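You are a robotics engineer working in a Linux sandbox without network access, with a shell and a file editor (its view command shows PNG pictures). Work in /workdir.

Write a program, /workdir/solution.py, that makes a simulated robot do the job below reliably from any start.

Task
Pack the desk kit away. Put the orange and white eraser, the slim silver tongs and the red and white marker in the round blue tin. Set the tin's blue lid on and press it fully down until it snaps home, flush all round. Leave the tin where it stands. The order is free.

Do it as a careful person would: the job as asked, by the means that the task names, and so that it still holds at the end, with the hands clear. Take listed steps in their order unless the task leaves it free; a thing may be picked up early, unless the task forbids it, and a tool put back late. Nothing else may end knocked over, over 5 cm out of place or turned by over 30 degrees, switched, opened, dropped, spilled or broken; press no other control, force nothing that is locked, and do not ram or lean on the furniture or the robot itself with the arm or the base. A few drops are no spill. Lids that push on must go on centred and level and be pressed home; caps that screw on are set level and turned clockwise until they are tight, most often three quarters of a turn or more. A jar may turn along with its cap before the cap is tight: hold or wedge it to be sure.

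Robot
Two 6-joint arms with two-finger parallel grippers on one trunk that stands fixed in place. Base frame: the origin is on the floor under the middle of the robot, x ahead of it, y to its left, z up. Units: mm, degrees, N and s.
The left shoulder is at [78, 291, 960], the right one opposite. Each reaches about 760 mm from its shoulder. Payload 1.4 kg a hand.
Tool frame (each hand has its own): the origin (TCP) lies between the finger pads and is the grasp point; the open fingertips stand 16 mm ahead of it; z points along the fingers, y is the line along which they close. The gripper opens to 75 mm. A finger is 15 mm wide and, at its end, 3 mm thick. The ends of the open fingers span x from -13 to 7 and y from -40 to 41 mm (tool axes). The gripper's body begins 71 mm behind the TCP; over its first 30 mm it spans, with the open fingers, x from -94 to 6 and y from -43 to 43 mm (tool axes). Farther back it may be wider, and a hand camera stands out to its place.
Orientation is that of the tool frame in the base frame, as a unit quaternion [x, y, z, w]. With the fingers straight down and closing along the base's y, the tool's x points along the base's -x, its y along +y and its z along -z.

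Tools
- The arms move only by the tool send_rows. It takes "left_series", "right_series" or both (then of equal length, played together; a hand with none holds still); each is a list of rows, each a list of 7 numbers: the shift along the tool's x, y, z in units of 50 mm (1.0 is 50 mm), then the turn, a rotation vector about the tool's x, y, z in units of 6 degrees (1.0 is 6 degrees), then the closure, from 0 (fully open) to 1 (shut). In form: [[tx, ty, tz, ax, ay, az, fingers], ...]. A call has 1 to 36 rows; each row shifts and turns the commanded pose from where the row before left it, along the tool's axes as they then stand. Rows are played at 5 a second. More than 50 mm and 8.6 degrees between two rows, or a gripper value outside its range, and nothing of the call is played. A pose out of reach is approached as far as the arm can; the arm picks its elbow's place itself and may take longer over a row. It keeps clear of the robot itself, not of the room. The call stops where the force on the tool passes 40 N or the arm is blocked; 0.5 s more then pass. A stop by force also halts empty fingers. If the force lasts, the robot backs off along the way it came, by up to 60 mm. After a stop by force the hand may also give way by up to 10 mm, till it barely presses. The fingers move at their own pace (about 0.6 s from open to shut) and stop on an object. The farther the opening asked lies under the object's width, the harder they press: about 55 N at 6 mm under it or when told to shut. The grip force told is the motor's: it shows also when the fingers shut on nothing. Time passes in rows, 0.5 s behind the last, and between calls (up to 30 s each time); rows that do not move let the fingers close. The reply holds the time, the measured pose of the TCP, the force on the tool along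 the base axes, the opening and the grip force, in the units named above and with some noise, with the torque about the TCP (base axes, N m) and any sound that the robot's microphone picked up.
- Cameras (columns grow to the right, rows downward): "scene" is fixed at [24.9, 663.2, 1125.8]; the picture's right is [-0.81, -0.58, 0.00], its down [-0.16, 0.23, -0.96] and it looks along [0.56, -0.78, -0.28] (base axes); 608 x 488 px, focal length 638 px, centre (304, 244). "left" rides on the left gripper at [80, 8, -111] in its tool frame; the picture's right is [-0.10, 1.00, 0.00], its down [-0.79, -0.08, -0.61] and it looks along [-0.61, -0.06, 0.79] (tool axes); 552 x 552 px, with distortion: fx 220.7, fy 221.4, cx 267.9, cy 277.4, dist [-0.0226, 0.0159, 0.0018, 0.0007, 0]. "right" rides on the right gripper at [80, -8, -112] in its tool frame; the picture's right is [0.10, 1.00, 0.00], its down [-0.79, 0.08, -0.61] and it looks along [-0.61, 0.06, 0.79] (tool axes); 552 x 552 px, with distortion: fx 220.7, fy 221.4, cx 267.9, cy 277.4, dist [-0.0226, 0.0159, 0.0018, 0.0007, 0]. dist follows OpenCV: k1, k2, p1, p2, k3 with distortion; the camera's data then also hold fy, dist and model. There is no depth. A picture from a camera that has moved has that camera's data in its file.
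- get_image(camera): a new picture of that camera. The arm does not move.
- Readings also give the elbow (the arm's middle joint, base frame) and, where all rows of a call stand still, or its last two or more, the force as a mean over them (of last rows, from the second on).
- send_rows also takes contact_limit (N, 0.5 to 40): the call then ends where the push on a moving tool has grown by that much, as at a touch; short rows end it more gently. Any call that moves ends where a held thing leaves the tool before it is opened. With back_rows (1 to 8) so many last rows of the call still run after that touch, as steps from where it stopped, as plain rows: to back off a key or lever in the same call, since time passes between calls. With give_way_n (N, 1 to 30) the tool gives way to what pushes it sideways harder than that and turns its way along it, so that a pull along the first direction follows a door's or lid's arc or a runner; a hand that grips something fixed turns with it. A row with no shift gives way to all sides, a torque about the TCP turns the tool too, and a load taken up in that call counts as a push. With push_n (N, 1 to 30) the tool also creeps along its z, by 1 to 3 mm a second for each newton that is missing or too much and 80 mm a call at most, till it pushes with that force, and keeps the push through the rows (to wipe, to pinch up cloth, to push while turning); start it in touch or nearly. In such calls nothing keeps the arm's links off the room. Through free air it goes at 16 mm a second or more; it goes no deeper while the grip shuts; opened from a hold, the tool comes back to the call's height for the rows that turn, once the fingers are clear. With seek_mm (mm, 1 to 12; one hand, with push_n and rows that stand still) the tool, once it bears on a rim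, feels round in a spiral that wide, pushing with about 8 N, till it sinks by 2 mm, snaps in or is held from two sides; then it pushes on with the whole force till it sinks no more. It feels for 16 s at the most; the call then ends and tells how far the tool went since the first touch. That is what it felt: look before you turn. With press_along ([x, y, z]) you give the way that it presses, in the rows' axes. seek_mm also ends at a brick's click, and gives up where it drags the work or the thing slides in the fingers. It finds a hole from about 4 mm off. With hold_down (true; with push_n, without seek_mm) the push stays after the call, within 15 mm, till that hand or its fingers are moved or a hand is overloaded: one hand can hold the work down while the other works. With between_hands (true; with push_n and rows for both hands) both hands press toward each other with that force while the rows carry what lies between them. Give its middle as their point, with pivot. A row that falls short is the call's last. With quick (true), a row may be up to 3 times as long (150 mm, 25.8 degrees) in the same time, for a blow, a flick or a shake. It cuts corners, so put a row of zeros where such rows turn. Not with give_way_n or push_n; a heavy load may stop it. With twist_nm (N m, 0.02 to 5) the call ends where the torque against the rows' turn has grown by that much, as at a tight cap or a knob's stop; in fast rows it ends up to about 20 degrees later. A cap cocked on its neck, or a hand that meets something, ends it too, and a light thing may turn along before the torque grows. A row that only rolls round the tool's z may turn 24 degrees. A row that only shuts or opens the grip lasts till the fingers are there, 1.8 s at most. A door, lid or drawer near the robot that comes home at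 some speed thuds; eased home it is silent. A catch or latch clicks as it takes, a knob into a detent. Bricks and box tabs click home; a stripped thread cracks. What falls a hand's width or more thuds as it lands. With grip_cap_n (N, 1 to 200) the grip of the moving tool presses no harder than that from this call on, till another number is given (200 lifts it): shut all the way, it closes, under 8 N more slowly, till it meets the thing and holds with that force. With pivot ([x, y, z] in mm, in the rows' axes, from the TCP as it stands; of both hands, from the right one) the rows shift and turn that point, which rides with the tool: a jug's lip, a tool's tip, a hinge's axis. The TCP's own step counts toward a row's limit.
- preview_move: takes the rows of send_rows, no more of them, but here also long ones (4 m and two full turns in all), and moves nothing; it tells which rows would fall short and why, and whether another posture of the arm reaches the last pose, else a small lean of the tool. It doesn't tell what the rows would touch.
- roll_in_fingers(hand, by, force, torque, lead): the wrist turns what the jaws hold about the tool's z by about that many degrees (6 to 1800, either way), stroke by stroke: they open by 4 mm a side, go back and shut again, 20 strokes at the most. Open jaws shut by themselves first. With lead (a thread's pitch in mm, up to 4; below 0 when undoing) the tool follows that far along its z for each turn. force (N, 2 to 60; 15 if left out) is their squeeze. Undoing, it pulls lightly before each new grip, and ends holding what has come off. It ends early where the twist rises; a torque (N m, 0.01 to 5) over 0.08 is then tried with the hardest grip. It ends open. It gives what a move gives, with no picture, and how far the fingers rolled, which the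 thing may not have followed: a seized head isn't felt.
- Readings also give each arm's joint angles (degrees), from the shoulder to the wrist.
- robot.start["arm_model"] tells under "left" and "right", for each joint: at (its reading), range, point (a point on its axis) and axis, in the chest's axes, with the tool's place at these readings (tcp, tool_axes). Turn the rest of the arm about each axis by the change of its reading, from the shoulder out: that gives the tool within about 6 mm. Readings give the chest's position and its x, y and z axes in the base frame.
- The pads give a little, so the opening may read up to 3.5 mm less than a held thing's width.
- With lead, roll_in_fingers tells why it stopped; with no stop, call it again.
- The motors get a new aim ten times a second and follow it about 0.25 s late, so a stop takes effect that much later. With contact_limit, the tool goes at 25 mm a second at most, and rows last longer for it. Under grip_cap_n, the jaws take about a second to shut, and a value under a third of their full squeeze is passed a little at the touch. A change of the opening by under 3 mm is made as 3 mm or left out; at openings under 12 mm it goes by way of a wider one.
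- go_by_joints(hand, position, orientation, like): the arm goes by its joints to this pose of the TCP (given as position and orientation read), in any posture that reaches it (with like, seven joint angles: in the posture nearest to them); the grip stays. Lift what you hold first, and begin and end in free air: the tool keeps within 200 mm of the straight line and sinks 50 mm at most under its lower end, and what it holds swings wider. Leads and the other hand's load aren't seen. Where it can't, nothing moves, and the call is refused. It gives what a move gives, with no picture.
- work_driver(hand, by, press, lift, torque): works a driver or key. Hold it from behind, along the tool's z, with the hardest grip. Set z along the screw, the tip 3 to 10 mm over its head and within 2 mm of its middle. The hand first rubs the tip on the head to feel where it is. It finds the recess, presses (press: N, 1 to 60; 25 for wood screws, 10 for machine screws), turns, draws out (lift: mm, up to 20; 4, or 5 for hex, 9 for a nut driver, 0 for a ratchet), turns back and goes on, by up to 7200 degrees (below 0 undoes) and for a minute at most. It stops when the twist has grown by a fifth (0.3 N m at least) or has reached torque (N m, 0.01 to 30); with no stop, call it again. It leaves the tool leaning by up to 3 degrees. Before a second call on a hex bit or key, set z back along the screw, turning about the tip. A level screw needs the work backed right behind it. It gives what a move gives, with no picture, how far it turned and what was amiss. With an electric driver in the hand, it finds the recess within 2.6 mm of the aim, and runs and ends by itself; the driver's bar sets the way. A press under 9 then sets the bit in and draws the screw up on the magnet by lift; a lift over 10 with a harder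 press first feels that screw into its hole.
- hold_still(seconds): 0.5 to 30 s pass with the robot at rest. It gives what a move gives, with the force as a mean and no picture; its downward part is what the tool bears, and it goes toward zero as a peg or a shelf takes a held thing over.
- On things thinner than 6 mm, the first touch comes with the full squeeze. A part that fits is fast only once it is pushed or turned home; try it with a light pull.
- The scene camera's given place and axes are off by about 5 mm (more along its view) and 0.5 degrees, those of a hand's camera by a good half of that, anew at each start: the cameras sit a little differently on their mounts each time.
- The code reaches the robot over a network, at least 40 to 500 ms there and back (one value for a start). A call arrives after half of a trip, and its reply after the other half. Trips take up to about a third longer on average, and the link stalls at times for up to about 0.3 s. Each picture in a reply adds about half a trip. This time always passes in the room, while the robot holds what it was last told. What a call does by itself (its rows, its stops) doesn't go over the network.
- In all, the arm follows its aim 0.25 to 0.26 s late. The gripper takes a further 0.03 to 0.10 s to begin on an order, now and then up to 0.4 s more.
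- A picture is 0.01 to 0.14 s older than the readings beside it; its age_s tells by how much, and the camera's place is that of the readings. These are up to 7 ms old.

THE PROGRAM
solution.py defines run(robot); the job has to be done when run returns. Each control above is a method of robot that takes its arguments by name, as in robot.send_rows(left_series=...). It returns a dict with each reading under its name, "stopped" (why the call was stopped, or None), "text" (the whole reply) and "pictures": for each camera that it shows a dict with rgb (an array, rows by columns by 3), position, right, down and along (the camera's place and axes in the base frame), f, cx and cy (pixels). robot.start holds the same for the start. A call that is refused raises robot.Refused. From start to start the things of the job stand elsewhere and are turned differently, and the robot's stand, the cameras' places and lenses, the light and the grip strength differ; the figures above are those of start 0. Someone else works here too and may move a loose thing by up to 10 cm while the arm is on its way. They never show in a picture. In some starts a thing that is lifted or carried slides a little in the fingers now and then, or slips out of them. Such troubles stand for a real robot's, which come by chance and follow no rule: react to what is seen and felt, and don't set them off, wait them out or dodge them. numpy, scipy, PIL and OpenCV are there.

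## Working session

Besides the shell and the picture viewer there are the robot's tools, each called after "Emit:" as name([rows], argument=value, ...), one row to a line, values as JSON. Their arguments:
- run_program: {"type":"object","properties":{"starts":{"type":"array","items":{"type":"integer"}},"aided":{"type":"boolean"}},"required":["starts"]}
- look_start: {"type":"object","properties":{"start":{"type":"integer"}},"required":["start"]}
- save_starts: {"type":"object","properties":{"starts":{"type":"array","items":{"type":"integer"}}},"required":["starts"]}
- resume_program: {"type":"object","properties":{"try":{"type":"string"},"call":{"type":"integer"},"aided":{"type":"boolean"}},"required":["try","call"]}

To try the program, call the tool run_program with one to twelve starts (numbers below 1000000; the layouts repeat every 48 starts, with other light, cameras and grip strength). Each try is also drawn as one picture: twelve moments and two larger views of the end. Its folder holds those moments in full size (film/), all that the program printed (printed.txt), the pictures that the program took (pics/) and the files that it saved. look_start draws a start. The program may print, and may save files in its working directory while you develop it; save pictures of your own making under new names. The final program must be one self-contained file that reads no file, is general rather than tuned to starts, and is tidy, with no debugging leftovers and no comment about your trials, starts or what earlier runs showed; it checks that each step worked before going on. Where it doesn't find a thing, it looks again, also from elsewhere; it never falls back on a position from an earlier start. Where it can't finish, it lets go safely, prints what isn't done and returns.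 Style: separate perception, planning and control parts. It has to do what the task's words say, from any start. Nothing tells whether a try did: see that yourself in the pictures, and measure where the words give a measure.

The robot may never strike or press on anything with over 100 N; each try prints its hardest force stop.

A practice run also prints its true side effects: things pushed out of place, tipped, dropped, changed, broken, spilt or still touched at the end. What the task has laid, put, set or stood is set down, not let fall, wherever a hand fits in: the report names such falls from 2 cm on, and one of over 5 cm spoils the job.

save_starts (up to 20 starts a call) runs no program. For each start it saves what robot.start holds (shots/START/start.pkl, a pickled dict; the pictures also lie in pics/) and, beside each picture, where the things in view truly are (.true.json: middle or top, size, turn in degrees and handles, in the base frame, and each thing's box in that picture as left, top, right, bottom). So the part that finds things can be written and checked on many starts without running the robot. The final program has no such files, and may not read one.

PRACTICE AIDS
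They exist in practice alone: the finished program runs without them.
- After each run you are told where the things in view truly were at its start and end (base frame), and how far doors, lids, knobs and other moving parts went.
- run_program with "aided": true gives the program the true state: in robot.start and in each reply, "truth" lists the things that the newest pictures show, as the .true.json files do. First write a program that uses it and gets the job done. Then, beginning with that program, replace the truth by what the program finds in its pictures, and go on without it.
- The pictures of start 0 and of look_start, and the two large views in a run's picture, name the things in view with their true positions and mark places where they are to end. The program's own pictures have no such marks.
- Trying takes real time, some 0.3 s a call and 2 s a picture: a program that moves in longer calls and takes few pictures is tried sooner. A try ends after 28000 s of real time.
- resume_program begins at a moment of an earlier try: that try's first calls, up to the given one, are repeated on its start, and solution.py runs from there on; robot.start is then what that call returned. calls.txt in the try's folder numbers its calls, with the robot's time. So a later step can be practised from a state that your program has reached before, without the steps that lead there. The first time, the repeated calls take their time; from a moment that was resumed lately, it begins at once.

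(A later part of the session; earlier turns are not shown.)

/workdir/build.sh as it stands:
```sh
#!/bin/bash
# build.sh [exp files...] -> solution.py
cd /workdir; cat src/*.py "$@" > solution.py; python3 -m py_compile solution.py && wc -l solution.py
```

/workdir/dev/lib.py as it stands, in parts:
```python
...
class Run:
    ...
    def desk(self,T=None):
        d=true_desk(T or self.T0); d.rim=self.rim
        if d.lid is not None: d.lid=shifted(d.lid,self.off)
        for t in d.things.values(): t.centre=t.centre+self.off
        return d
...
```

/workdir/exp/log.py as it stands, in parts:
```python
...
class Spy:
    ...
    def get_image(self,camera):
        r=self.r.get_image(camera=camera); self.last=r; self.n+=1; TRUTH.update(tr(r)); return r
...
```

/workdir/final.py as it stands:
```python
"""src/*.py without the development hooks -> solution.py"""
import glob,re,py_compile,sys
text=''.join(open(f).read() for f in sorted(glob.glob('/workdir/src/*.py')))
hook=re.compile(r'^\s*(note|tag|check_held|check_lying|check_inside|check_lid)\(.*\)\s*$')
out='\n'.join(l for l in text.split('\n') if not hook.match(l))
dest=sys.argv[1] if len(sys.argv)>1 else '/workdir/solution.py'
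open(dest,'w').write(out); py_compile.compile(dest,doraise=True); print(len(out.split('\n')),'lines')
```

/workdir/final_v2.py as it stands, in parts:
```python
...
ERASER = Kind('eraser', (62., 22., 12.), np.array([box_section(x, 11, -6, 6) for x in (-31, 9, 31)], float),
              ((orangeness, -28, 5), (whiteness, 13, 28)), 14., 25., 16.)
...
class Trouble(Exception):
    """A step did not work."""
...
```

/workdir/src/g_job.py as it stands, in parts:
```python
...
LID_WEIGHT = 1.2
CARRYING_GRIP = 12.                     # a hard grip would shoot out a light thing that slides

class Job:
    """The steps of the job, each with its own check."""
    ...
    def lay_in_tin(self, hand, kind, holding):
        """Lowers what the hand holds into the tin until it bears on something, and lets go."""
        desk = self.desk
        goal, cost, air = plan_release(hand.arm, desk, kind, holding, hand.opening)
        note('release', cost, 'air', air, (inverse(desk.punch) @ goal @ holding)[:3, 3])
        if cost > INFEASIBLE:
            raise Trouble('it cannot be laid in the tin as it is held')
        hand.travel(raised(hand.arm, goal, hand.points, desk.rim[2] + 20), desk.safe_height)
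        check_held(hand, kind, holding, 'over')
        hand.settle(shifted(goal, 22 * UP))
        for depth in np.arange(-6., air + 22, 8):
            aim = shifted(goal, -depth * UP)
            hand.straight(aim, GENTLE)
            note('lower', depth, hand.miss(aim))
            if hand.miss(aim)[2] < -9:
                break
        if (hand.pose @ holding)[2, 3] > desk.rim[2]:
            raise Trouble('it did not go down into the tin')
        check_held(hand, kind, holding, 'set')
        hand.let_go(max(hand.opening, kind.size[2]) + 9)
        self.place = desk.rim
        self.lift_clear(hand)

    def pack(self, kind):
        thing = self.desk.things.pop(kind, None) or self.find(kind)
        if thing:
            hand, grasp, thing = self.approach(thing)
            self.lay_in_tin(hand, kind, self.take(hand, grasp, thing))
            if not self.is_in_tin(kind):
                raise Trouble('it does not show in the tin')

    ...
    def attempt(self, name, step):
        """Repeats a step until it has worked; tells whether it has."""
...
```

```bash
cd /workdir && python3 - <<'E'
L=[l.split() for l in open(f'runs/060_start1174/calls.txt')]
t=[float(l[1]) for l in L]
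print(' '.join(f"{l[0]}:{'IMG' if l[3]=='get_image' else ''}{b-a:.1f}" for l,a,b in zip(L[72:112],t[71:],t[72:])))
E
ls runs | grep -E "start(22|70|118|166|214|262|310|358|406|454|502|550)$"
```

```text
73:4.6 74:1.0 75:IMG0.2 76:31.9 77:0.9 78:1.6 79:4.2 80:0.9 81:IMG0.3 82:2.5 83:1.0 84:0.9 85:2.2 86:1.6 87:0.9 88:1.0 89:2.3 90:6.1 91:0.9 92:2.4 93:1.0 94:0.9 95:1.0 96:2.3 97:2.2 98:1.6 99:0.9 100:3.4 101:1.8 102:4.8 103:0.9 104:5.0 105:1.0 106:IMG0.2 107:4.2 108:0.9 109:IMG0.3 110:11.3 111:4.5 112:0.9
026_start166
```

```bash
cd /workdir && cat > solution.py <<'E'
def run(robot):
    s=robot.start
    side=min(('left','right'),key=lambda d:s[d+'_position'][2])
    print(side,[s[k] for k in s if k.startswith(side+'_') and k.split('_',1)[1] in ('position','orientation','wrist_force','opening')])
    r=robot.get_image(camera=side)
    for t in r['truth']:
        if t['name']=='eraser': print({k:t[k] for k in ('centre','yaw','tilt','foot_top_z')})
    robot.get_image(camera='scene')
E
```

```text
(no output)
```

Emit:
resume_program(try="060_start1174", call=97, aided=true)

```text
start 1174: the program ran to its end; ended at 209 s after 2 calls; force stops 0; side effects: eraser is still touched; picture: runs/061_start1174/film.png
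truly, at the start (base frame, mm): eraser middle [423.0, -85.0, 731.0], turned 179.0 degrees; stamp tin middle [570.0, 4.0, 767.0], turned 180.0 degrees; stamp tongs middle [423.0, 173.0, 726.0], turned 9.0 degrees; marker pen middle [596.0, 194.0, 734.0], turned 53.0 degrees; lid middle [520.0, -236.0, 742.0], turned -180.0 degrees; stamp tongs leg middle [425.0, 163.0, 731.0], turned to -0.0 degrees (shut 0.0, open 4.0); hole punch lever middle [590.0, 14.0, 787.0], turned to -0.0 degrees (shut 0.0, open 16.0); hole punch middle [590.0, 4.0, 748.0], turned 180.0 degrees
truly, at the end (base frame, mm): eraser middle [599.0, -56.0, 774.0], turned -159.0 degrees; stamp tin middle [570.0, 4.0, 767.0], turned -180.0 degrees; stamp tongs middle [423.0, 173.0, 726.0], turned 9.0 degrees; marker pen middle [596.0, 194.0, 734.0], turned 53.0 degrees; lid middle [520.0, -236.0, 742.0], turned -180.0 degrees; hole punch middle [590.0, 4.0, 748.0], turned -180.0 degrees; hole punch lever middle [590.0, 14.0, 787.0], turned to -0.0 degrees (shut 0.0, open 16.0); rubber stamp middle [770.0, -196.0, 764.0], turned -180.0 degrees; stamp tongs leg middle [425.0, 163.0, 731.0], turned to -0.0 degrees (shut 0.0, open 4.0)
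truly, parts that move: stamp tongs leg turns from 0 (shut) to 4 (open) degrees: -0 at the start, -0 to -0 on the way, -0 at the end; hole punch lever turns from 0 (shut) to 16 (open) degrees: -0 at the start, -0 to -0 on the way, -0 at the end
right [[589.4, -55.3, 781.9], [-0.224, 0.905, -0.18, 0.313], [-6.0, -4.5, 3.2], 21.5]
{'centre': [599.0, -56.0, 774.0], 'yaw': -159.0, 'tilt': 24, 'foot_top_z': [761.0, 787.0]}
```

```bash
cd /workdir && cp final_v2.py solution.py && d=$(ls -d runs/*_start1174 | tail -1) && python3 - $d <<'E'
import glob,sys
from PIL import Image
L=sorted(glob.glob(sys.argv[1]+'/pics/*.png'))[-2:]; print(L)
o=Image.new('RGB',(1160,552))
x=0
for f in L:
    m=Image.open(f).convert('RGB'); o.paste(m,(x,0)); x+=m.width
o.save('pics/v1174.png')
E
```

```text
['runs/061_start1174/pics/122_right.png', 'runs/061_start1174/pics/123_scene.png']
```

View /workdir/pics/v1174.png

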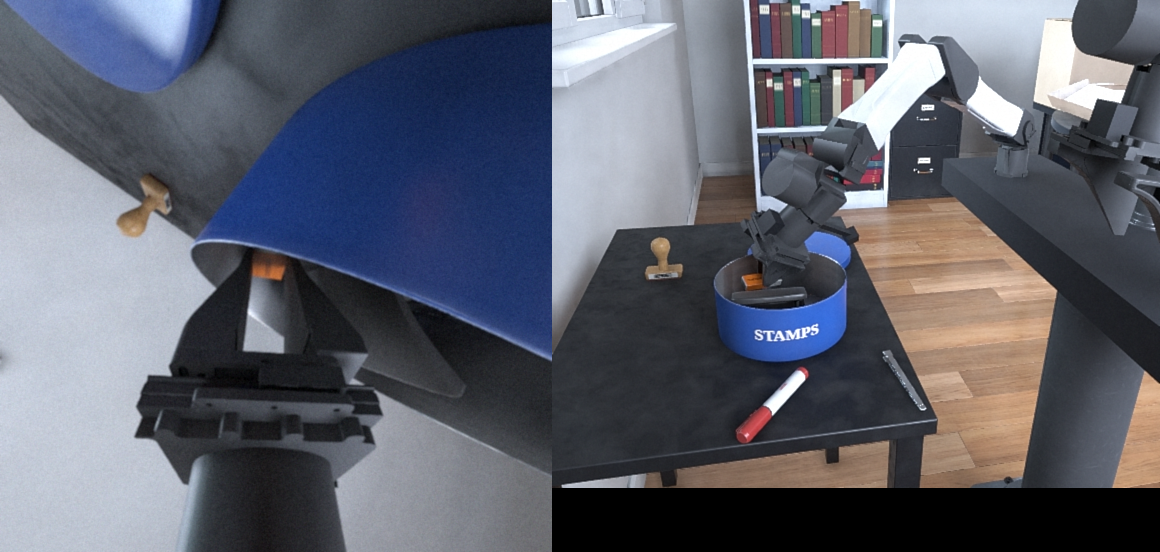

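```bash
cd /workdir && python3 - <<'E'
p='src/g_job.py'; s=open(p).read()
old="""        if (hand.pose @ holding)[2, 3] > desk.rim[2]:
            raise Trouble('it did not go down into the tin')
"""
new="""        planned, reached = (desk.rim[2] - (pose @ holding)[2, 3] for pose in (goal, hand.pose))
        if reached < (0 if kind.slim else min(LEAST_DEPTH, planned - 4)):
            raise Trouble('it did not go far enough down into the tin')
"""
assert old in s; s=s.replace(old,new)
old="""CARRYING_GRIP = 12. """
i=s.index(old); j=s.index('\n',i)+1
s=s[:j]+"LEAST_DEPTH = 32.                       # under the rim, before a thing that goes to the tin's floor is let go\n"+s[j:]
open(p,'w').write(s)
E
cat > exp/e19.py <<'E'
_lay0=Job.lay_in_tin; _N=[0]
def _lay(self,hand,kind,holding):
    global LEAST_DEPTH
    _N[0]+=1
    if _N[0]>1: return _lay0(self,hand,kind,holding)
    let_go=hand.let_go
    def refuse(*a): raise Trouble('forced: did not go far enough down')
    hand.let_go=refuse
    try: _lay0(self,hand,kind,holding)
    finally: del hand.let_go
Job.lay_in_tin=_lay
def run(robot):
    robot=Spy(robot); j=Job(robot); JOB[:]=[j,np.array(TRUTH['stamp tin']['centre'][:2])]
    j.attempt('desk',j.learn_the_desk); print(j.attempt('eraser',lambda:j.pack(ERASER)))
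E
./build.sh exp/log.py exp/e19.py
```

```text
2111 solution.py
```

Emit:
run_program(starts=[598,604,596], aided=true)

```text
start 598: the program ran to its end; ended at 350 s after 159 calls; force stops 0; side effects: none; picture: runs/062_start598/film.png
truly, at the start (base frame, mm): eraser middle [423.0, -85.0, 731.0], turned 179.0 degrees; stamp tin middle [570.0, 4.0, 767.0], turned 180.0 degrees; stamp tongs middle [423.0, 173.0, 726.0], turned 9.0 degrees; marker pen middle [596.0, 194.0, 734.0], turned 53.0 degrees; lid middle [520.0, -236.0, 742.0], turned 180.0 degrees; stamp tongs leg middle [425.0, 163.0, 731.0], turned to -0.0 degrees (shut 0.0, open 4.0); hole punch lever middle [590.0, 14.0, 787.0], turned to -0.0 degrees (shut 0.0, open 16.0); hole punch middle [590.0, 4.0, 748.0], turned 180.0 degrees
truly, at the end (base frame, mm): eraser middle [600.0, -63.0, 740.0], turned -172.0 degrees; stamp tin middle [570.0, 4.0, 767.0], turned 180.0 degrees; stamp tongs middle [423.0, 173.0, 726.0], turned 9.0 degrees; marker pen middle [596.0, 194.0, 734.0], turned 53.0 degrees; lid middle [520.0, -236.0, 742.0], turned 180.0 degrees; hole punch lever middle [590.0, 14.0, 787.0], turned to -0.0 degrees (shut 0.0, open 16.0); hole punch middle [590.0, 4.0, 748.0], turned -180.0 degrees; stamp tongs leg middle [425.0, 163.0, 731.0], turned to -0.0 degrees (shut 0.0, open 4.0); rubber stamp middle [770.0, -196.0, 764.0], turned 180.0 degrees
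truly, parts that move: stamp tongs leg turns from 0 (shut) to 4 (open) degrees: -0 at the start, -0 to -0 on the way, -0 at the end; hole punch lever turns from 0 (shut) to 16 (open) degrees: -0 at the start, -0 to -0 on the way, -0 at the end
eraser: forced: did not go far enough down
True

start 604: the program ran to its end; ended at 287 s after 148 calls; force stops 0; side effects: none; picture: runs/062_start604/film.png
truly, at the start (base frame, mm): eraser middle [440.0, 16.0, 731.0], turned -4.0 degrees; stamp tin middle [608.0, 50.0, 767.0], turned 180.0 degrees; stamp tongs middle [458.0, 317.0, 726.0], turned -73.0 degrees; marker pen middle [683.0, 228.0, 734.0], turned -3.0 degrees; lid middle [558.0, -190.0, 742.0], turned -180.0 degrees; stamp tongs leg middle [448.0, 314.0, 731.0], turned to -0.0 degrees (shut 0.0, open 4.0); hole punch lever middle [628.0, 60.0, 787.0], turned to -0.0 degrees (shut 0.0, open 16.0); hole punch middle [628.0, 50.0, 748.0], turned 180.0 degrees
truly, at the end (base frame, mm): eraser middle [626.0, -24.0, 735.0], turned 13.0 degrees; stamp tin middle [608.0, 50.0, 767.0], turned -180.0 degrees; stamp tongs middle [458.0, 317.0, 726.0], turned -73.0 degrees; marker pen middle [683.0, 228.0, 734.0], turned -3.0 degrees; lid middle [558.0, -190.0, 742.0], turned -180.0 degrees; hole punch lever middle [628.0, 60.0, 787.0], turned to -0.0 degrees (shut 0.0, open 16.0); hole punch middle [628.0, 50.0, 748.0], turned -180.0 degrees; stamp tongs leg middle [448.0, 314.0, 731.0], turned to -0.0 degrees (shut 0.0, open 4.0); rubber stamp middle [808.0, -150.0, 764.0], turned -180.0 degrees
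truly, parts that move: stamp tongs leg turns from 0 (shut) to 4 (open) degrees: -0 at the start, -0 to -0 on the way, -0 at the end; hole punch lever turns from 0 (shut) to 16 (open) degrees: -0 at the start, -0 to -0 on the way, -0 at the end
eraser: it did not go far enough down into the tin
True

start 596: the program ran to its end; ended at 303 s after 146 calls; force stops 0; side effects: none; picture: runs/062_start596/film.png
truly, at the start (base frame, mm): eraser middle [528.0, 48.0, 731.0], turned -85.0 degrees; stamp tin middle [656.0, 50.0, 767.0], turned 180.0 degrees; stamp tongs middle [530.0, 224.0, 726.0], turned -179.0 degrees; marker pen middle [730.0, 244.0, 734.0], turned 115.0 degrees; lid middle [606.0, -190.0, 742.0], turned 180.0 degrees; stamp tongs leg middle [530.0, 234.0, 731.0], turned to -0.0 degrees (shut 0.0, open 4.0)
truly, at the end (base frame, mm): eraser middle [679.0, -19.0, 735.0], turned 9.0 degrees; stamp tin middle [656.0, 50.0, 767.0], turned 180.0 degrees; stamp tongs middle [530.0, 224.0, 726.0], turned -179.0 degrees; marker pen middle [730.0, 244.0, 734.0], turned 115.0 degrees; lid middle [606.0, -190.0, 742.0], turned 180.0 degrees; hole punch lever middle [676.0, 60.0, 787.0], turned to -0.0 degrees (shut 0.0, open 16.0); hole punch middle [676.0, 50.0, 748.0], turned 180.0 degrees; stamp tongs leg middle [530.0, 234.0, 731.0], turned to -0.0 degrees (shut 0.0, open 4.0); rubber stamp middle [856.0, -150.0, 764.0], turned 180.0 degrees
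truly, parts that move: stamp tongs leg turns from 0 (shut) to 4 (open) degrees: -0 at the start, -0 to -0 on the way, -0 at the end; hole punch lever turns from 0 (shut) to 16 (open) degrees: -0 at the start, -0 to -0 on the way, -0 at the end
eraser: forced: did not go far enough down
True
```

```bash
cd /workdir && for d in $(ls -d runs/* | tail -3); do echo $d; grep -E "plan |release|truth (set|hover)|TROUBLE|inside|!!|locate" $d/log.txt | cut -c1-170; done; python3 dev/ends.py '060*' pics/ends060.png
```

```text
runs/062_start596
[128 #75] plan left 5.97 Grasp(crosswise=False, lean=array([43.2]), along=array([-14.8]), roll=array([8.4]), skew=array([4.9]), side=array([-0.1]), margin=array([6.6]))
[128 #75] plan right 8.04 Grasp(crosswise=False, lean=array([23.5]), along=array([20.]), roll=array([-14.]), skew=array([-14.9]), side=array([0.4]), margin=array([5.4]))
[162 #79]    truth hover: true-prior [1.9 0.2] true-seen [-2.5  2.4]
[175 #88] release 3.89 air 0.11 [  9.1 -64.9 -56.7]
[192 #97]    truth set eraser true-model(out,left,up) [ 0.1 -4.5  1.7] tilt 46 model tilt 48.62 z [732.0, 770.0]
[192 #97] TROUBLE eraser forced: did not go far enough down [-658.3  -52.1 -813.5]
[227 #116] locate eraser 0.87 [536.9  47.2 734.5]
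[227 #116] plan left 8.2 Grasp(crosswise=False, lean=array([32.8]), along=array([-8.6]), roll=array([13.1]), skew=array([1.4]), side=array([-0.2]), margin=array([4.2]))
[227 #116] plan right 9.6 Grasp(crosswise=False, lean=array([26.]), along=array([19.5]), roll=array([-14.]), skew=array([-16.8]), side=array([0.7]), margin=array([4.]))
[256 #120]    truth hover: true-prior [-0.8  0.5] true-seen [-1.5  2. ]
[268 #127] release 5.41 air 0.0 [ 15.2 -62.  -44. ]
[285 #136]    truth set eraser true-model(out,left,up) [ 3.1 -0.3  1. ] tilt 38 model tilt 43.36 z [744.0, 774.0]
[302 #146]    inside eraser [ 21.2 -69.6 -75. ] yaw 9.0 tilt 0 [729.0, 741.0] (seen)
runs/062_start598
[133 #75] plan right 4.53 Grasp(crosswise=False, lean=array([29.7]), along=array([-0.9]), roll=array([-5.6]), skew=array([-2.3]), side=array([0.4]), margin=array([10.]))
[133 #75] plan left 3.71 Grasp(crosswise=False, lean=array([42.]), along=array([-12.7]), roll=array([-5.9]), skew=array([0.1]), side=array([0.8]), margin=array([14.]))
[162 #79]    truth hover: true-prior [ 0.2 -0.7] true-seen [-1.  -1.8]
[173 #87] release 3.7 air 0.0 [-28.9 -56.7 -51.6]
[187 #95]    truth set eraser true-model(out,left,up) [-1.3  0.1  0.1] tilt 35 model tilt 34.02 z [740.0, 783.0]
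[187 #95] TROUBLE eraser forced: did not go far enough down [-586.2    1.7 -808.1]
[228 #116] locate eraser 0.87 [440.7 -97.  729.1]
[228 #116] plan right 4.72 Grasp(crosswise=False, lean=array([35.4]), along=array([-0.8]), roll=array([-3.6]), skew=array([-3.]), side=array([0.5]), margin=array([8.8]))
[228 #116] plan left 4.31 Grasp(crosswise=False, lean=array([22.]), along=array([-7.4]), roll=array([-5.8]), skew=array([-1.8]), side=array([0.9]), margin=array([9.1]))
[262 #122]    truth hover: true-prior [-25.8  18.2] true-seen None
[277 #130] locate eraser 0.87 [ 465.9 -113.9  729.1]
[277 #130] plan right 4.54 Grasp(crosswise=False, lean=array([34.9]), along=array([-1.9]), roll=array([-8.1]), skew=array([-0.7]), side=array([0.4]), margin=array([10.9])
[277 #130] plan left 4.61 Grasp(crosswise=False, lean=array([35.2]), along=array([-4.4]), roll=array([-8.5]), skew=array([-9.2]), side=array([0.4]), margin=array([7.8]))
[301 #134]    truth hover: true-prior [-0.4  1.8] true-seen [-0.9  0.8]
[312 #141] release 3.92 air 0.0 [ 18.4 -62.3 -46.9]
[325 #147]    truth set eraser true-model(out,left,up) [3.6 2.5 2.2] tilt 23 model tilt 16.11 z [765.0, 787.0]
[350 #159]    inside eraser [ 28.2 -67.8 -70. ] yaw -172.0 tilt 90 [729.0, 751.0] (seen)
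runs/062_start604
[123 #75] plan left 4.83 Grasp(crosswise=False, lean=array([33.9]), along=array([9.9]), roll=array([-4.6]), skew=array([1.6]), side=array([-0.1]), margin=array([10.6]))
[123 #75] plan right 5.84 Grasp(crosswise=False, lean=array([35.8]), along=array([-3.8]), roll=array([-6.5]), skew=array([-0.5]), side=array([-1.]), margin=array([10.4]))
[157 #79]    truth hover: true-prior [ 1.7 -1.4] true-seen [-0.5 -1.4]
[169 #89] release 4.18 air 0.0 [-11.1 -60.5 -45. ]
[183 #97] TROUBLE eraser it did not go far enough down into the tin [-615.7  -41.8 -808.4]
[216 #116] locate eraser 0.87 [450.7   4.5 729.4]
[216 #116] plan left 3.67 Grasp(crosswise=False, lean=array([42.9]), along=array([-9.7]), roll=array([-7.4]), skew=array([-2.4]), side=array([-0.7]), margin=array([12.4])
[216 #116] plan right 6.07 Grasp(crosswise=False, lean=array([26.1]), along=array([20.]), roll=array([-6.]), skew=array([11.8]), side=array([-0.4]), margin=array([11.5]))
[243 #120]    truth hover: true-prior [ 2.  -0.6] true-seen [-0.3 -1.1]
[255 #130] release 2.99 air 0.0 [ 15.4 -65.2 -51.8]
[270 #138]    truth set eraser true-model(out,left,up) [-1.8 -2.4  0. ] tilt 31 model tilt 28.71 z [738.0, 769.0]
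[287 #148]    inside eraser [ 16.1 -74.4 -75. ] yaw 13.0 tilt 0 [729.0, 741.0] (seen)
```

```bash
cd /workdir && python3 final.py && md5sum solution.py final_v2.py && wc -l solution.py && awk 'length>120' solution.py | head && python3 -m pyflakes solution.py 2>&1 | head; diff final_v2.py solution.py
```

```text
1993 lines
8eaece198b4393677576332d680d8b7d  solution.py
a8b20d85051bfb1541bea35b739912c2  final_v2.py
1992 solution.py
python3.13: No module named pyflakes
1603a1604
> LEAST_DEPTH = 32.                       # under the rim, before a thing that goes to the tin's floor is let go
1857,1858c1858,1860
<         if (hand.pose @ holding)[2, 3] > desk.rim[2]:
<             raise Trouble('it did not go down into the tin')
---
>         planned, reached = (desk.rim[2] - (pose @ holding)[2, 3] for pose in (goal, hand.pose))
>         if reached < (0 if kind.slim else min(LEAST_DEPTH, planned - 4)):
>             raise Trouble('it did not go far enough down into the tin')
```

View /workdir/pics/ends060.png

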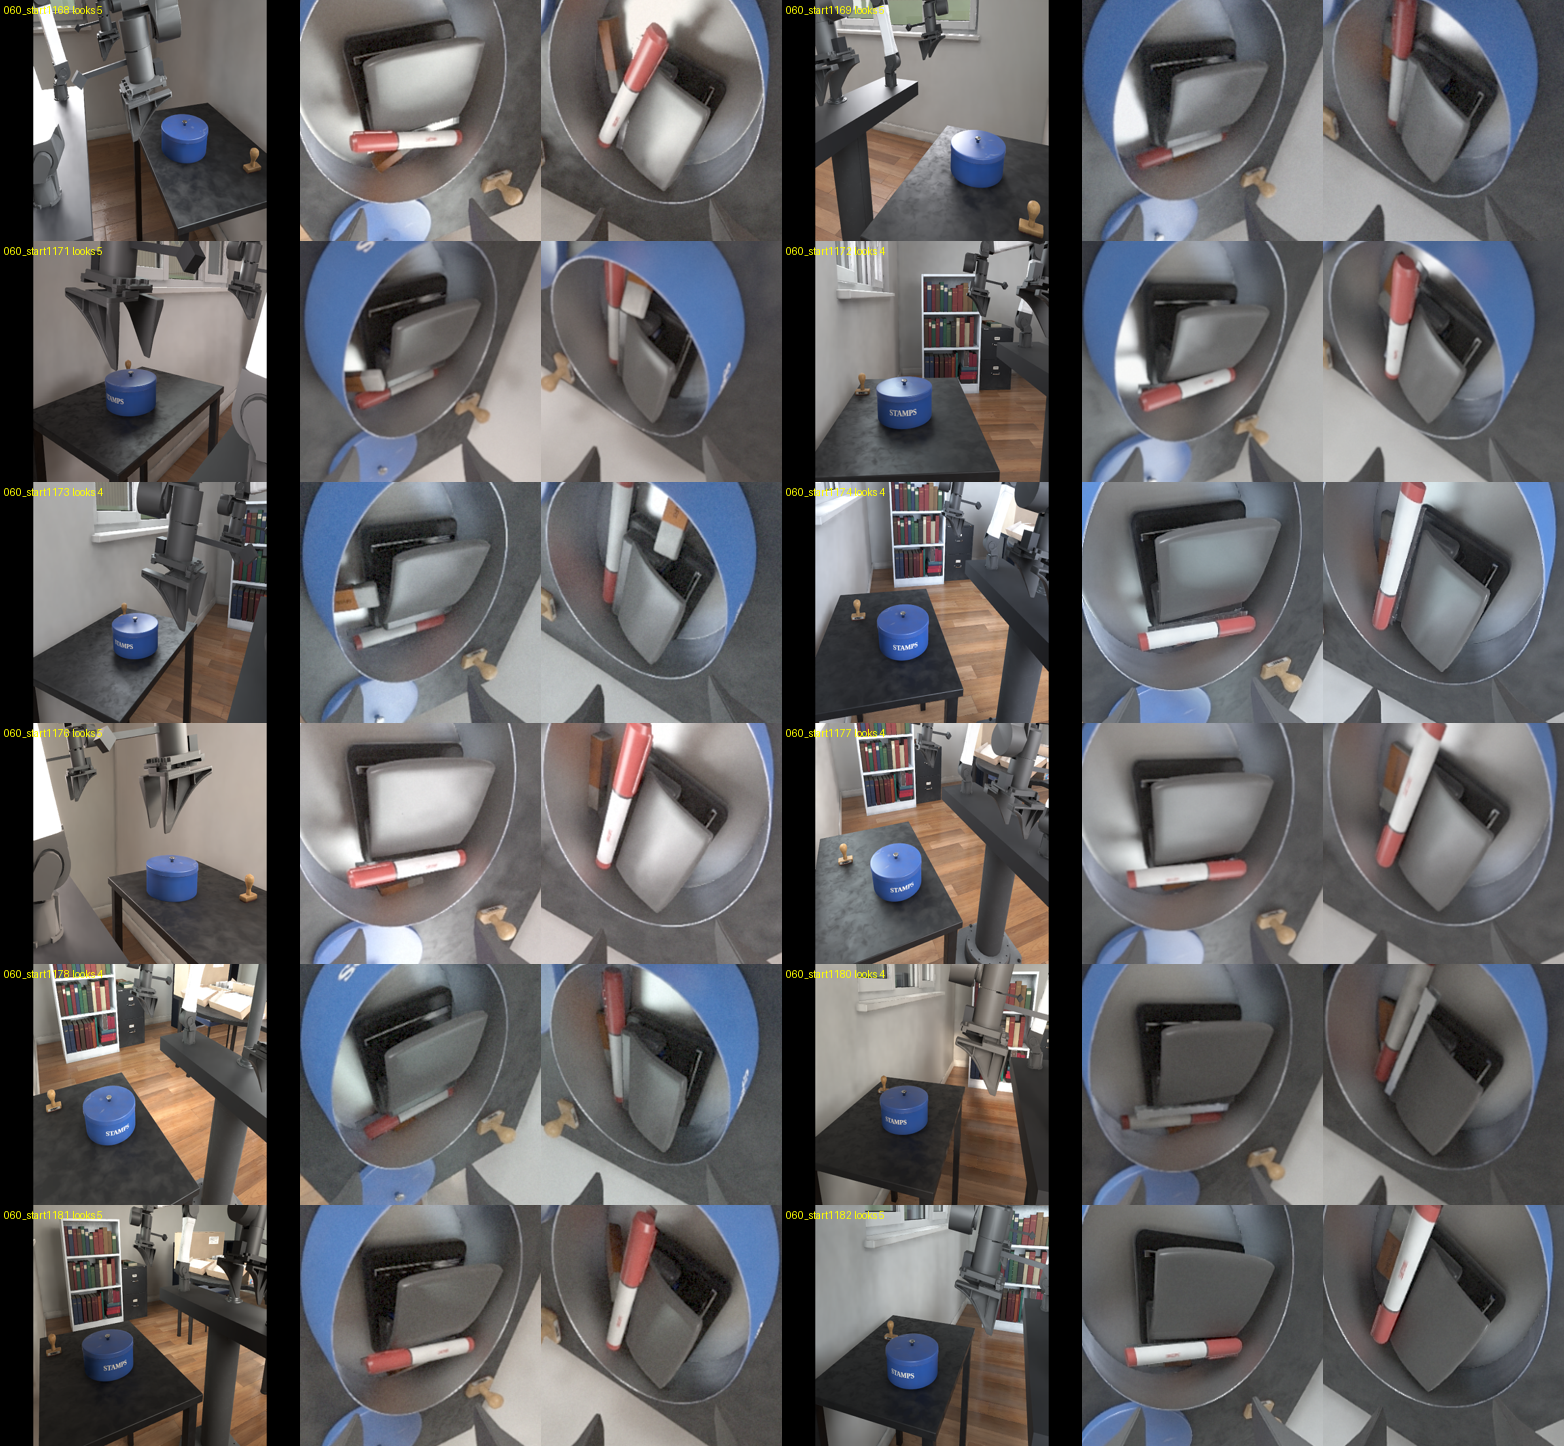

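Emit:
run_program(starts=[1183,1185,1186,1187,1189,1190,1192,1193,1194,1196,1197,1199])

```text
start 1183: the program ran to its end; ended at 418 s after 227 calls; force stops 0; side effects: none; picture: runs/063_start1183/film.png
truly, at the start (base frame, mm): eraser middle [462.0, 1.0, 731.0], turned -146.0 degrees; stamp tin middle [629.0, 0.0, 767.0], turned 180.0 degrees; stamp tongs middle [619.0, 212.0, 726.0], turned -29.0 degrees; marker pen middle [736.0, 256.0, 734.0], turned 43.0 degrees; lid middle [579.0, -240.0, 742.0], turned 180.0 degrees; stamp tongs leg middle [614.0, 203.0, 731.0], turned to -0.0 degrees (shut 0.0, open 4.0); hole punch lever middle [649.0, 10.0, 787.0], turned to -0.0 degrees (shut 0.0, open 16.0)
truly, at the end (base frame, mm): stamp tin middle [629.0, 0.0, 767.0], turned 180.0 degrees; lid middle [629.0, 0.0, 814.0], turned -159.0 degrees
truly, parts that move: stamp tongs leg turns from 0 (shut) to 4 (open) degrees: -0 at the start, -0 to 4 on the way, -0 at the end; hole punch lever turns from 0 (shut) to 16 (open) degrees: -0 at the start, -0 to -0 on the way, -0 at the end
Done: the three things are in the tin and its lid is home.

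start 1185: the program ran to its end; ended at 428 s after 219 calls; force stops 0; side effects: none; picture: runs/063_start1185/film.png
truly, at the start (base frame, mm): eraser middle [437.0, -128.0, 731.0], turned 101.0 degrees; stamp tin middle [570.0, -80.0, 767.0], turned 180.0 degrees; stamp tongs middle [463.0, 177.0, 726.0], turned 18.0 degrees; marker pen middle [575.0, 144.0, 734.0], turned -146.0 degrees; lid middle [520.0, -320.0, 742.0], turned 180.0 degrees; stamp tongs leg middle [466.0, 167.0, 731.0], turned to -0.0 degrees (shut 0.0, open 4.0); hole punch lever middle [590.0, -70.0, 787.0], turned to -0.0 degrees (shut 0.0, open 16.0); hole punch middle [590.0, -80.0, 748.0], turned 180.0 degrees
truly, at the end (base frame, mm): eraser middle [572.0, -150.0, 735.0], turned -4.0 degrees; stamp tin middle [570.0, -80.0, 767.0], turned 180.0 degrees; stamp tongs middle [576.0, -124.0, 768.0], turned 87.0 degrees; marker pen middle [575.0, -121.0, 781.0], turned 176.0 degrees; lid middle [570.0, -80.0, 814.0], turned -153.0 degrees
truly, parts that move: stamp tongs leg turns from 0 (shut) to 4 (open) degrees: -0 at the start, -0 to 1.5 on the way, 0.4 at the end; hole punch lever turns from 0 (shut) to 16 (open) degrees: -0 at the start, -0 to -0 on the way, -0 at the end
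Done: the three things are in the tin and its lid is home.

start 1186: the program ran to its end; ended at 423 s after 219 calls; force stops 0; side effects: none; picture: runs/063_start1186/film.png
truly, at the start (base frame, mm): eraser middle [471.0, -64.0, 731.0], turned -101.0 degrees; stamp tin middle [620.0, -38.0, 767.0], turned 180.0 degrees; stamp tongs middle [468.0, 153.0, 726.0], turned -170.0 degrees; marker pen middle [710.0, 249.0, 734.0], turned -32.0 degrees; lid middle [570.0, -278.0, 742.0], turned 180.0 degrees; stamp tongs leg middle [466.0, 163.0, 731.0], turned to -0.0 degrees (shut 0.0, open 4.0); hole punch lever middle [640.0, -28.0, 787.0], turned to -0.0 degrees (shut 0.0, open 16.0); hole punch middle [640.0, -38.0, 748.0], turned 180.0 degrees
truly, at the end (base frame, mm): eraser middle [632.0, -107.0, 735.0], turned -173.0 degrees; stamp tin middle [620.0, -38.0, 767.0], turned 180.0 degrees; stamp tongs middle [609.0, -81.0, 768.0], turned -99.0 degrees; marker pen middle [615.0, -74.0, 782.0], turned -2.0 degrees; lid middle [620.0, -38.0, 814.0], turned -157.0 degrees
truly, parts that move: stamp tongs leg turns from 0 (shut) to 4 (open) degrees: -0 at the start, -0 to 2 on the way, 0.4 at the end; hole punch lever turns from 0 (shut) to 16 (open) degrees: -0 at the start, -0 to -0 on the way, -0 at the end
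Done: the three things are in the tin and its lid is home.

start 1187: the program ran to its end; ended at 401 s after 206 calls; force stops 0; side effects: none; picture: runs/063_start1187/film.png
truly, at the start (base frame, mm): eraser middle [510.0, -171.0, 731.0], turned -148.0 degrees; stamp tin middle [709.0, 0.0, 767.0], turned 180.0 degrees; stamp tongs middle [632.0, 273.0, 726.0], turned 95.0 degrees; marker pen middle [707.0, 164.0, 734.0], turned -147.0 degrees; lid middle [659.0, -240.0, 742.0], turned -180.0 degrees
truly, at the end (base frame, mm): stamp tin middle [709.0, 0.0, 767.0], turned 180.0 degrees; lid middle [709.0, 1.0, 814.0], turned -161.0 degrees
truly, parts that move: hole punch lever turns from 0 (shut) to 16 (open) degrees: -0 at the start, -0 to -0 on the way, -0 at the end; stamp tongs leg turns from 0 (shut) to 4 (open) degrees: -0 at the start, -0 to 3.1 on the way, 0.2 at the end
Done: the three things are in the tin and its lid is home.

start 1189: the program ran to its end; ended at 472 s after 236 calls; force stops 0; side effects: none; picture: runs/063_start1189/film.png
truly, at the start (base frame, mm): eraser middle [427.0, -26.0, 731.0], turned 72.0 degrees; stamp tin middle [570.0, -33.0, 767.0], turned 180.0 degrees; stamp tongs middle [525.0, 211.0, 726.0], turned -75.0 degrees; marker pen middle [668.0, 239.0, 734.0], turned -172.0 degrees; lid middle [520.0, -273.0, 742.0], turned -180.0 degrees; stamp tongs leg middle [515.0, 208.0, 731.0], turned to -0.0 degrees (shut 0.0, open 4.0); hole punch lever middle [590.0, -23.0, 787.0], turned to -0.0 degrees (shut 0.0, open 16.0); hole punch middle [590.0, -33.0, 748.0], turned 180.0 degrees
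truly, at the end (base frame, mm): eraser middle [585.0, -108.0, 735.0], turned 15.0 degrees; stamp tin middle [570.0, -34.0, 767.0], turned -180.0 degrees; stamp tongs middle [580.0, -68.0, 768.0], turned -88.0 degrees; marker pen middle [574.0, -93.0, 746.0], turned -176.0 degrees; lid middle [571.0, -34.0, 814.0], turned -156.0 degrees
truly, parts that move: stamp tongs leg turns from 0 (shut) to 4 (open) degrees: -0 at the start, -0 to 4 on the way, -0 at the end; hole punch lever turns from 0 (shut) to 16 (open) degrees: -0 at the start, -0 to -0 on the way, -0 at the end
eraser: it slipped out of the fingers
Done: the three things are in the tin and its lid is home.

start 1190: the program ran to its end; ended at 415 s after 214 calls; force stops 0; side effects: none; picture: runs/063_start1190/film.png
truly, at the start (base frame, mm): eraser middle [454.0, -74.0, 731.0], turned 88.0 degrees; stamp tin middle [634.0, -50.0, 767.0], turned 180.0 degrees; stamp tongs middle [457.0, 119.0, 726.0], turned -174.0 degrees; marker pen middle [698.0, 129.0, 734.0], turned -157.0 degrees; lid middle [584.0, -290.0, 742.0], turned 180.0 degrees; stamp tongs leg middle [456.0, 129.0, 731.0], turned to -0.0 degrees (shut 0.0, open 4.0); hole punch lever middle [654.0, -40.0, 787.0], turned to -0.0 degrees (shut 0.0, open 16.0)
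truly, at the end (base frame, mm): eraser middle [644.0, -115.0, 755.0], turned 80.0 degrees; stamp tin middle [634.0, -50.0, 767.0], turned 180.0 degrees; stamp tongs middle [623.0, -84.0, 768.0], turned -91.0 degrees; marker pen middle [633.0, -85.0, 783.0], turned -167.0 degrees; lid middle [634.0, -50.0, 814.0], turned -157.0 degrees
truly, parts that move: stamp tongs leg turns from 0 (shut) to 4 (open) degrees: -0 at the start, -0 to 1 on the way, 0.3 at the end; hole punch lever turns from 0 (shut) to 16 (open) degrees: -0 at the start, -0 to -0 on the way, -0 at the end
Done: the three things are in the tin and its lid is home.

start 1192: the program ran to its end; ended at 408 s after 212 calls; force stops 0; side effects: eraser was let fall 2 cm into its place; picture: runs/063_start1192/film.png
truly, at the start (base frame, mm): eraser middle [589.0, -101.0, 731.0], turned -86.0 degrees; stamp tin middle [717.0, -50.0, 767.0], turned 180.0 degrees; stamp tongs middle [518.0, 199.0, 726.0], turned -143.0 degrees; marker pen middle [720.0, 185.0, 734.0], turned -156.0 degrees; lid middle [667.0, -290.0, 742.0], turned 180.0 degrees; stamp tongs leg middle [512.0, 207.0, 731.0], turned to -0.0 degrees (shut 0.0, open 4.0)
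truly, at the end (base frame, mm): stamp tin middle [717.0, -50.0, 767.0], turned 180.0 degrees; stamp tongs middle [695.0, -92.0, 768.0], turned -96.0 degrees; marker pen middle [707.0, -87.0, 780.0], turned -178.0 degrees; lid middle [717.0, -51.0, 814.0], turned -160.0 degrees
truly, parts that move: stamp tongs leg turns from 0 (shut) to 4 (open) degrees: -0 at the start, -0 to 3.5 on the way, 0.4 at the end; hole punch lever turns from 0 (shut) to 16 (open) degrees: -0 at the start, -0 to -0 on the way, -0 at the end
Done: the three things are in the tin and its lid is home.

start 1193: the program ran to its end; ended at 477 s after 256 calls; force stops 0; side effects: none; picture: runs/063_start1193/film.png
truly, at the start (base frame, mm): eraser middle [497.0, -103.0, 731.0], turned 76.0 degrees; stamp tin middle [704.0, 0.0, 767.0], turned 180.0 degrees; stamp tongs middle [549.0, 103.0, 726.0], turned -17.0 degrees; marker pen middle [629.0, 254.0, 734.0], turned 24.0 degrees; lid middle [654.0, -240.0, 742.0], turned 180.0 degrees; stamp tongs leg middle [546.0, 93.0, 731.0], turned to -0.0 degrees (shut 0.0, open 4.0)
truly, at the end (base frame, mm): stamp tin middle [704.0, 0.0, 767.0], turned 180.0 degrees; lid middle [704.0, 0.0, 813.0], turned -161.0 degrees
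truly, parts that move: stamp tongs leg turns from 0 (shut) to 4 (open) degrees: -0 at the start, -0 to 4 on the way, 3.7 at the end; hole punch lever turns from 0 (shut) to 16 (open) degrees: -0 at the start, -0 to -0 on the way, -0 at the end
lid: it has not snapped home
Done: the three things are in the tin and its lid is home.

start 1194: the program ran to its end; ended at 396 s after 212 calls; force stops 0; side effects: eraser was let fall 2 cm into its place; picture: runs/063_start1194/film.png
truly, at the start (base frame, mm): eraser middle [468.0, -3.0, 731.0], turned -108.0 degrees; stamp tin middle [620.0, 47.0, 767.0], turned 180.0 degrees; stamp tongs middle [483.0, 256.0, 726.0], turned -137.0 degrees; marker pen middle [721.0, 257.0, 734.0], turned -138.0 degrees; lid middle [570.0, -193.0, 742.0], turned 180.0 degrees; stamp tongs leg middle [476.0, 263.0, 731.0], turned to -0.0 degrees (shut 0.0, open 4.0); hole punch lever middle [640.0, 57.0, 787.0], turned to -0.0 degrees (shut 0.0, open 16.0)
truly, at the end (base frame, mm): stamp tin middle [620.0, 47.0, 767.0], turned 180.0 degrees; lid middle [620.0, 47.0, 814.0], turned -160.0 degrees
truly, parts that move: stamp tongs leg turns from 0 (shut) to 4 (open) degrees: -0 at the start, -0 to 4 on the way, 0.5 at the end; hole punch lever turns from 0 (shut) to 16 (open) degrees: -0 at the start, -0 to -0 on the way, -0 at the end
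Done: the three things are in the tin and its lid is home.

start 1196: the program ran to its end; ended at 599 s after 288 calls; force stops 0; side effects: eraser on the floor; picture: runs/063_start1196/film.png
truly, at the start (base frame, mm): eraser middle [421.0, -11.0, 731.0], turned 128.0 degrees; stamp tin middle [570.0, 15.0, 767.0], turned 180.0 degrees; stamp tongs middle [498.0, 158.0, 726.0], turned 81.0 degrees; marker pen middle [698.0, 169.0, 734.0], turned 170.0 degrees; lid middle [520.0, -225.0, 742.0], turned 180.0 degrees; stamp tongs leg middle [508.0, 156.0, 731.0], turned to -0.0 degrees (shut 0.0, open 4.0); hole punch lever middle [590.0, 25.0, 787.0], turned to -0.0 degrees (shut 0.0, open 16.0); hole punch middle [590.0, 15.0, 748.0], turned 180.0 degrees
truly, at the end (base frame, mm): stamp tin middle [570.0, 15.0, 767.0], turned 180.0 degrees; lid middle [570.0, 15.0, 813.0], turned -158.0 degrees
truly, parts that move: stamp tongs leg turns from 0 (shut) to 4 (open) degrees: -0 at the start, -0 to 4 on the way, -0 at the end; hole punch lever turns from 0 (shut) to 16 (open) degrees: -0 at the start, -0 to -0 on the way, -0 at the end
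eraser: it slipped out of the fingers
lid: it slipped out of the fingers
Done: the three things are in the tin and its lid is home.

start 1197: the program ran to its end; ended at 515 s after 278 calls; force stops 0; side effects: none; picture: runs/063_start1197/film.png
truly, at the start (base frame, mm): eraser middle [440.0, -51.0, 731.0], turned 79.0 degrees; stamp tin middle [570.0, -78.0, 767.0], turned 180.0 degrees; stamp tongs middle [542.0, 73.0, 726.0], turned -100.0 degrees; marker pen middle [625.0, 168.0, 734.0], turned 164.0 degrees; lid middle [520.0, -318.0, 742.0], turned 180.0 degrees; stamp tongs leg middle [532.0, 75.0, 731.0], turned to -0.0 degrees (shut 0.0, open 4.0); hole punch lever middle [590.0, -68.0, 787.0], turned to -0.0 degrees (shut 0.0, open 16.0); hole punch middle [590.0, -78.0, 748.0], turned 180.0 degrees
truly, at the end (base frame, mm): stamp tin middle [570.0, -78.0, 767.0], turned 180.0 degrees; stamp tongs middle [555.0, -121.0, 768.0], turned -97.0 degrees; marker pen middle [567.0, -118.0, 782.0], turned -179.0 degrees; lid middle [570.0, -78.0, 813.0], turned -153.0 degrees; stamp tongs leg middle [545.0, -120.0, 773.0], turned to 0.4 degrees (shut 0.0, open 4.0)
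truly, parts that move: stamp tongs leg turns from 0 (shut) to 4 (open) degrees: -0 at the start, -0 to 2.8 on the way, 0.4 at the end; hole punch lever turns from 0 (shut) to 16 (open) degrees: -0 at the start, -0 to -0 on the way, -0 at the end
marker: it slipped out of the fingers
lid: it slipped out of the fingers
Done: the three things are in the tin and its lid is home.

start 1199: the program ran to its end; ended at 488 s after 258 calls; force stops 0; side effects: eraser was let fall 2 cm into its place; picture: runs/063_start1199/film.png
truly, at the start (base frame, mm): eraser middle [476.0, 28.0, 731.0], turned -1.0 degrees; stamp tin middle [676.0, 0.0, 767.0], turned 180.0 degrees; stamp tongs middle [559.0, 83.0, 726.0], turned 0.0 degrees; marker pen middle [729.0, 196.0, 734.0], turned -113.0 degrees; lid middle [626.0, -240.0, 742.0], turned 180.0 degrees; stamp tongs leg middle [559.0, 73.0, 731.0], turned to -0.0 degrees (shut 0.0, open 4.0)
truly, at the end (base frame, mm): stamp tin middle [676.0, 0.0, 767.0], turned 180.0 degrees; lid middle [676.0, 0.0, 814.0], turned -160.0 degrees
truly, parts that move: stamp tongs leg turns from 0 (shut) to 4 (open) degrees: -0 at the start, -0 to 2.7 on the way, -0 at the end; hole punch lever turns from 0 (shut) to 16 (open) degrees: -0 at the start, -0 to -0 on the way, -0 at the end
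tongs: it slipped out of the fingers
Done: the three things are in the tin and its lid is home.
```

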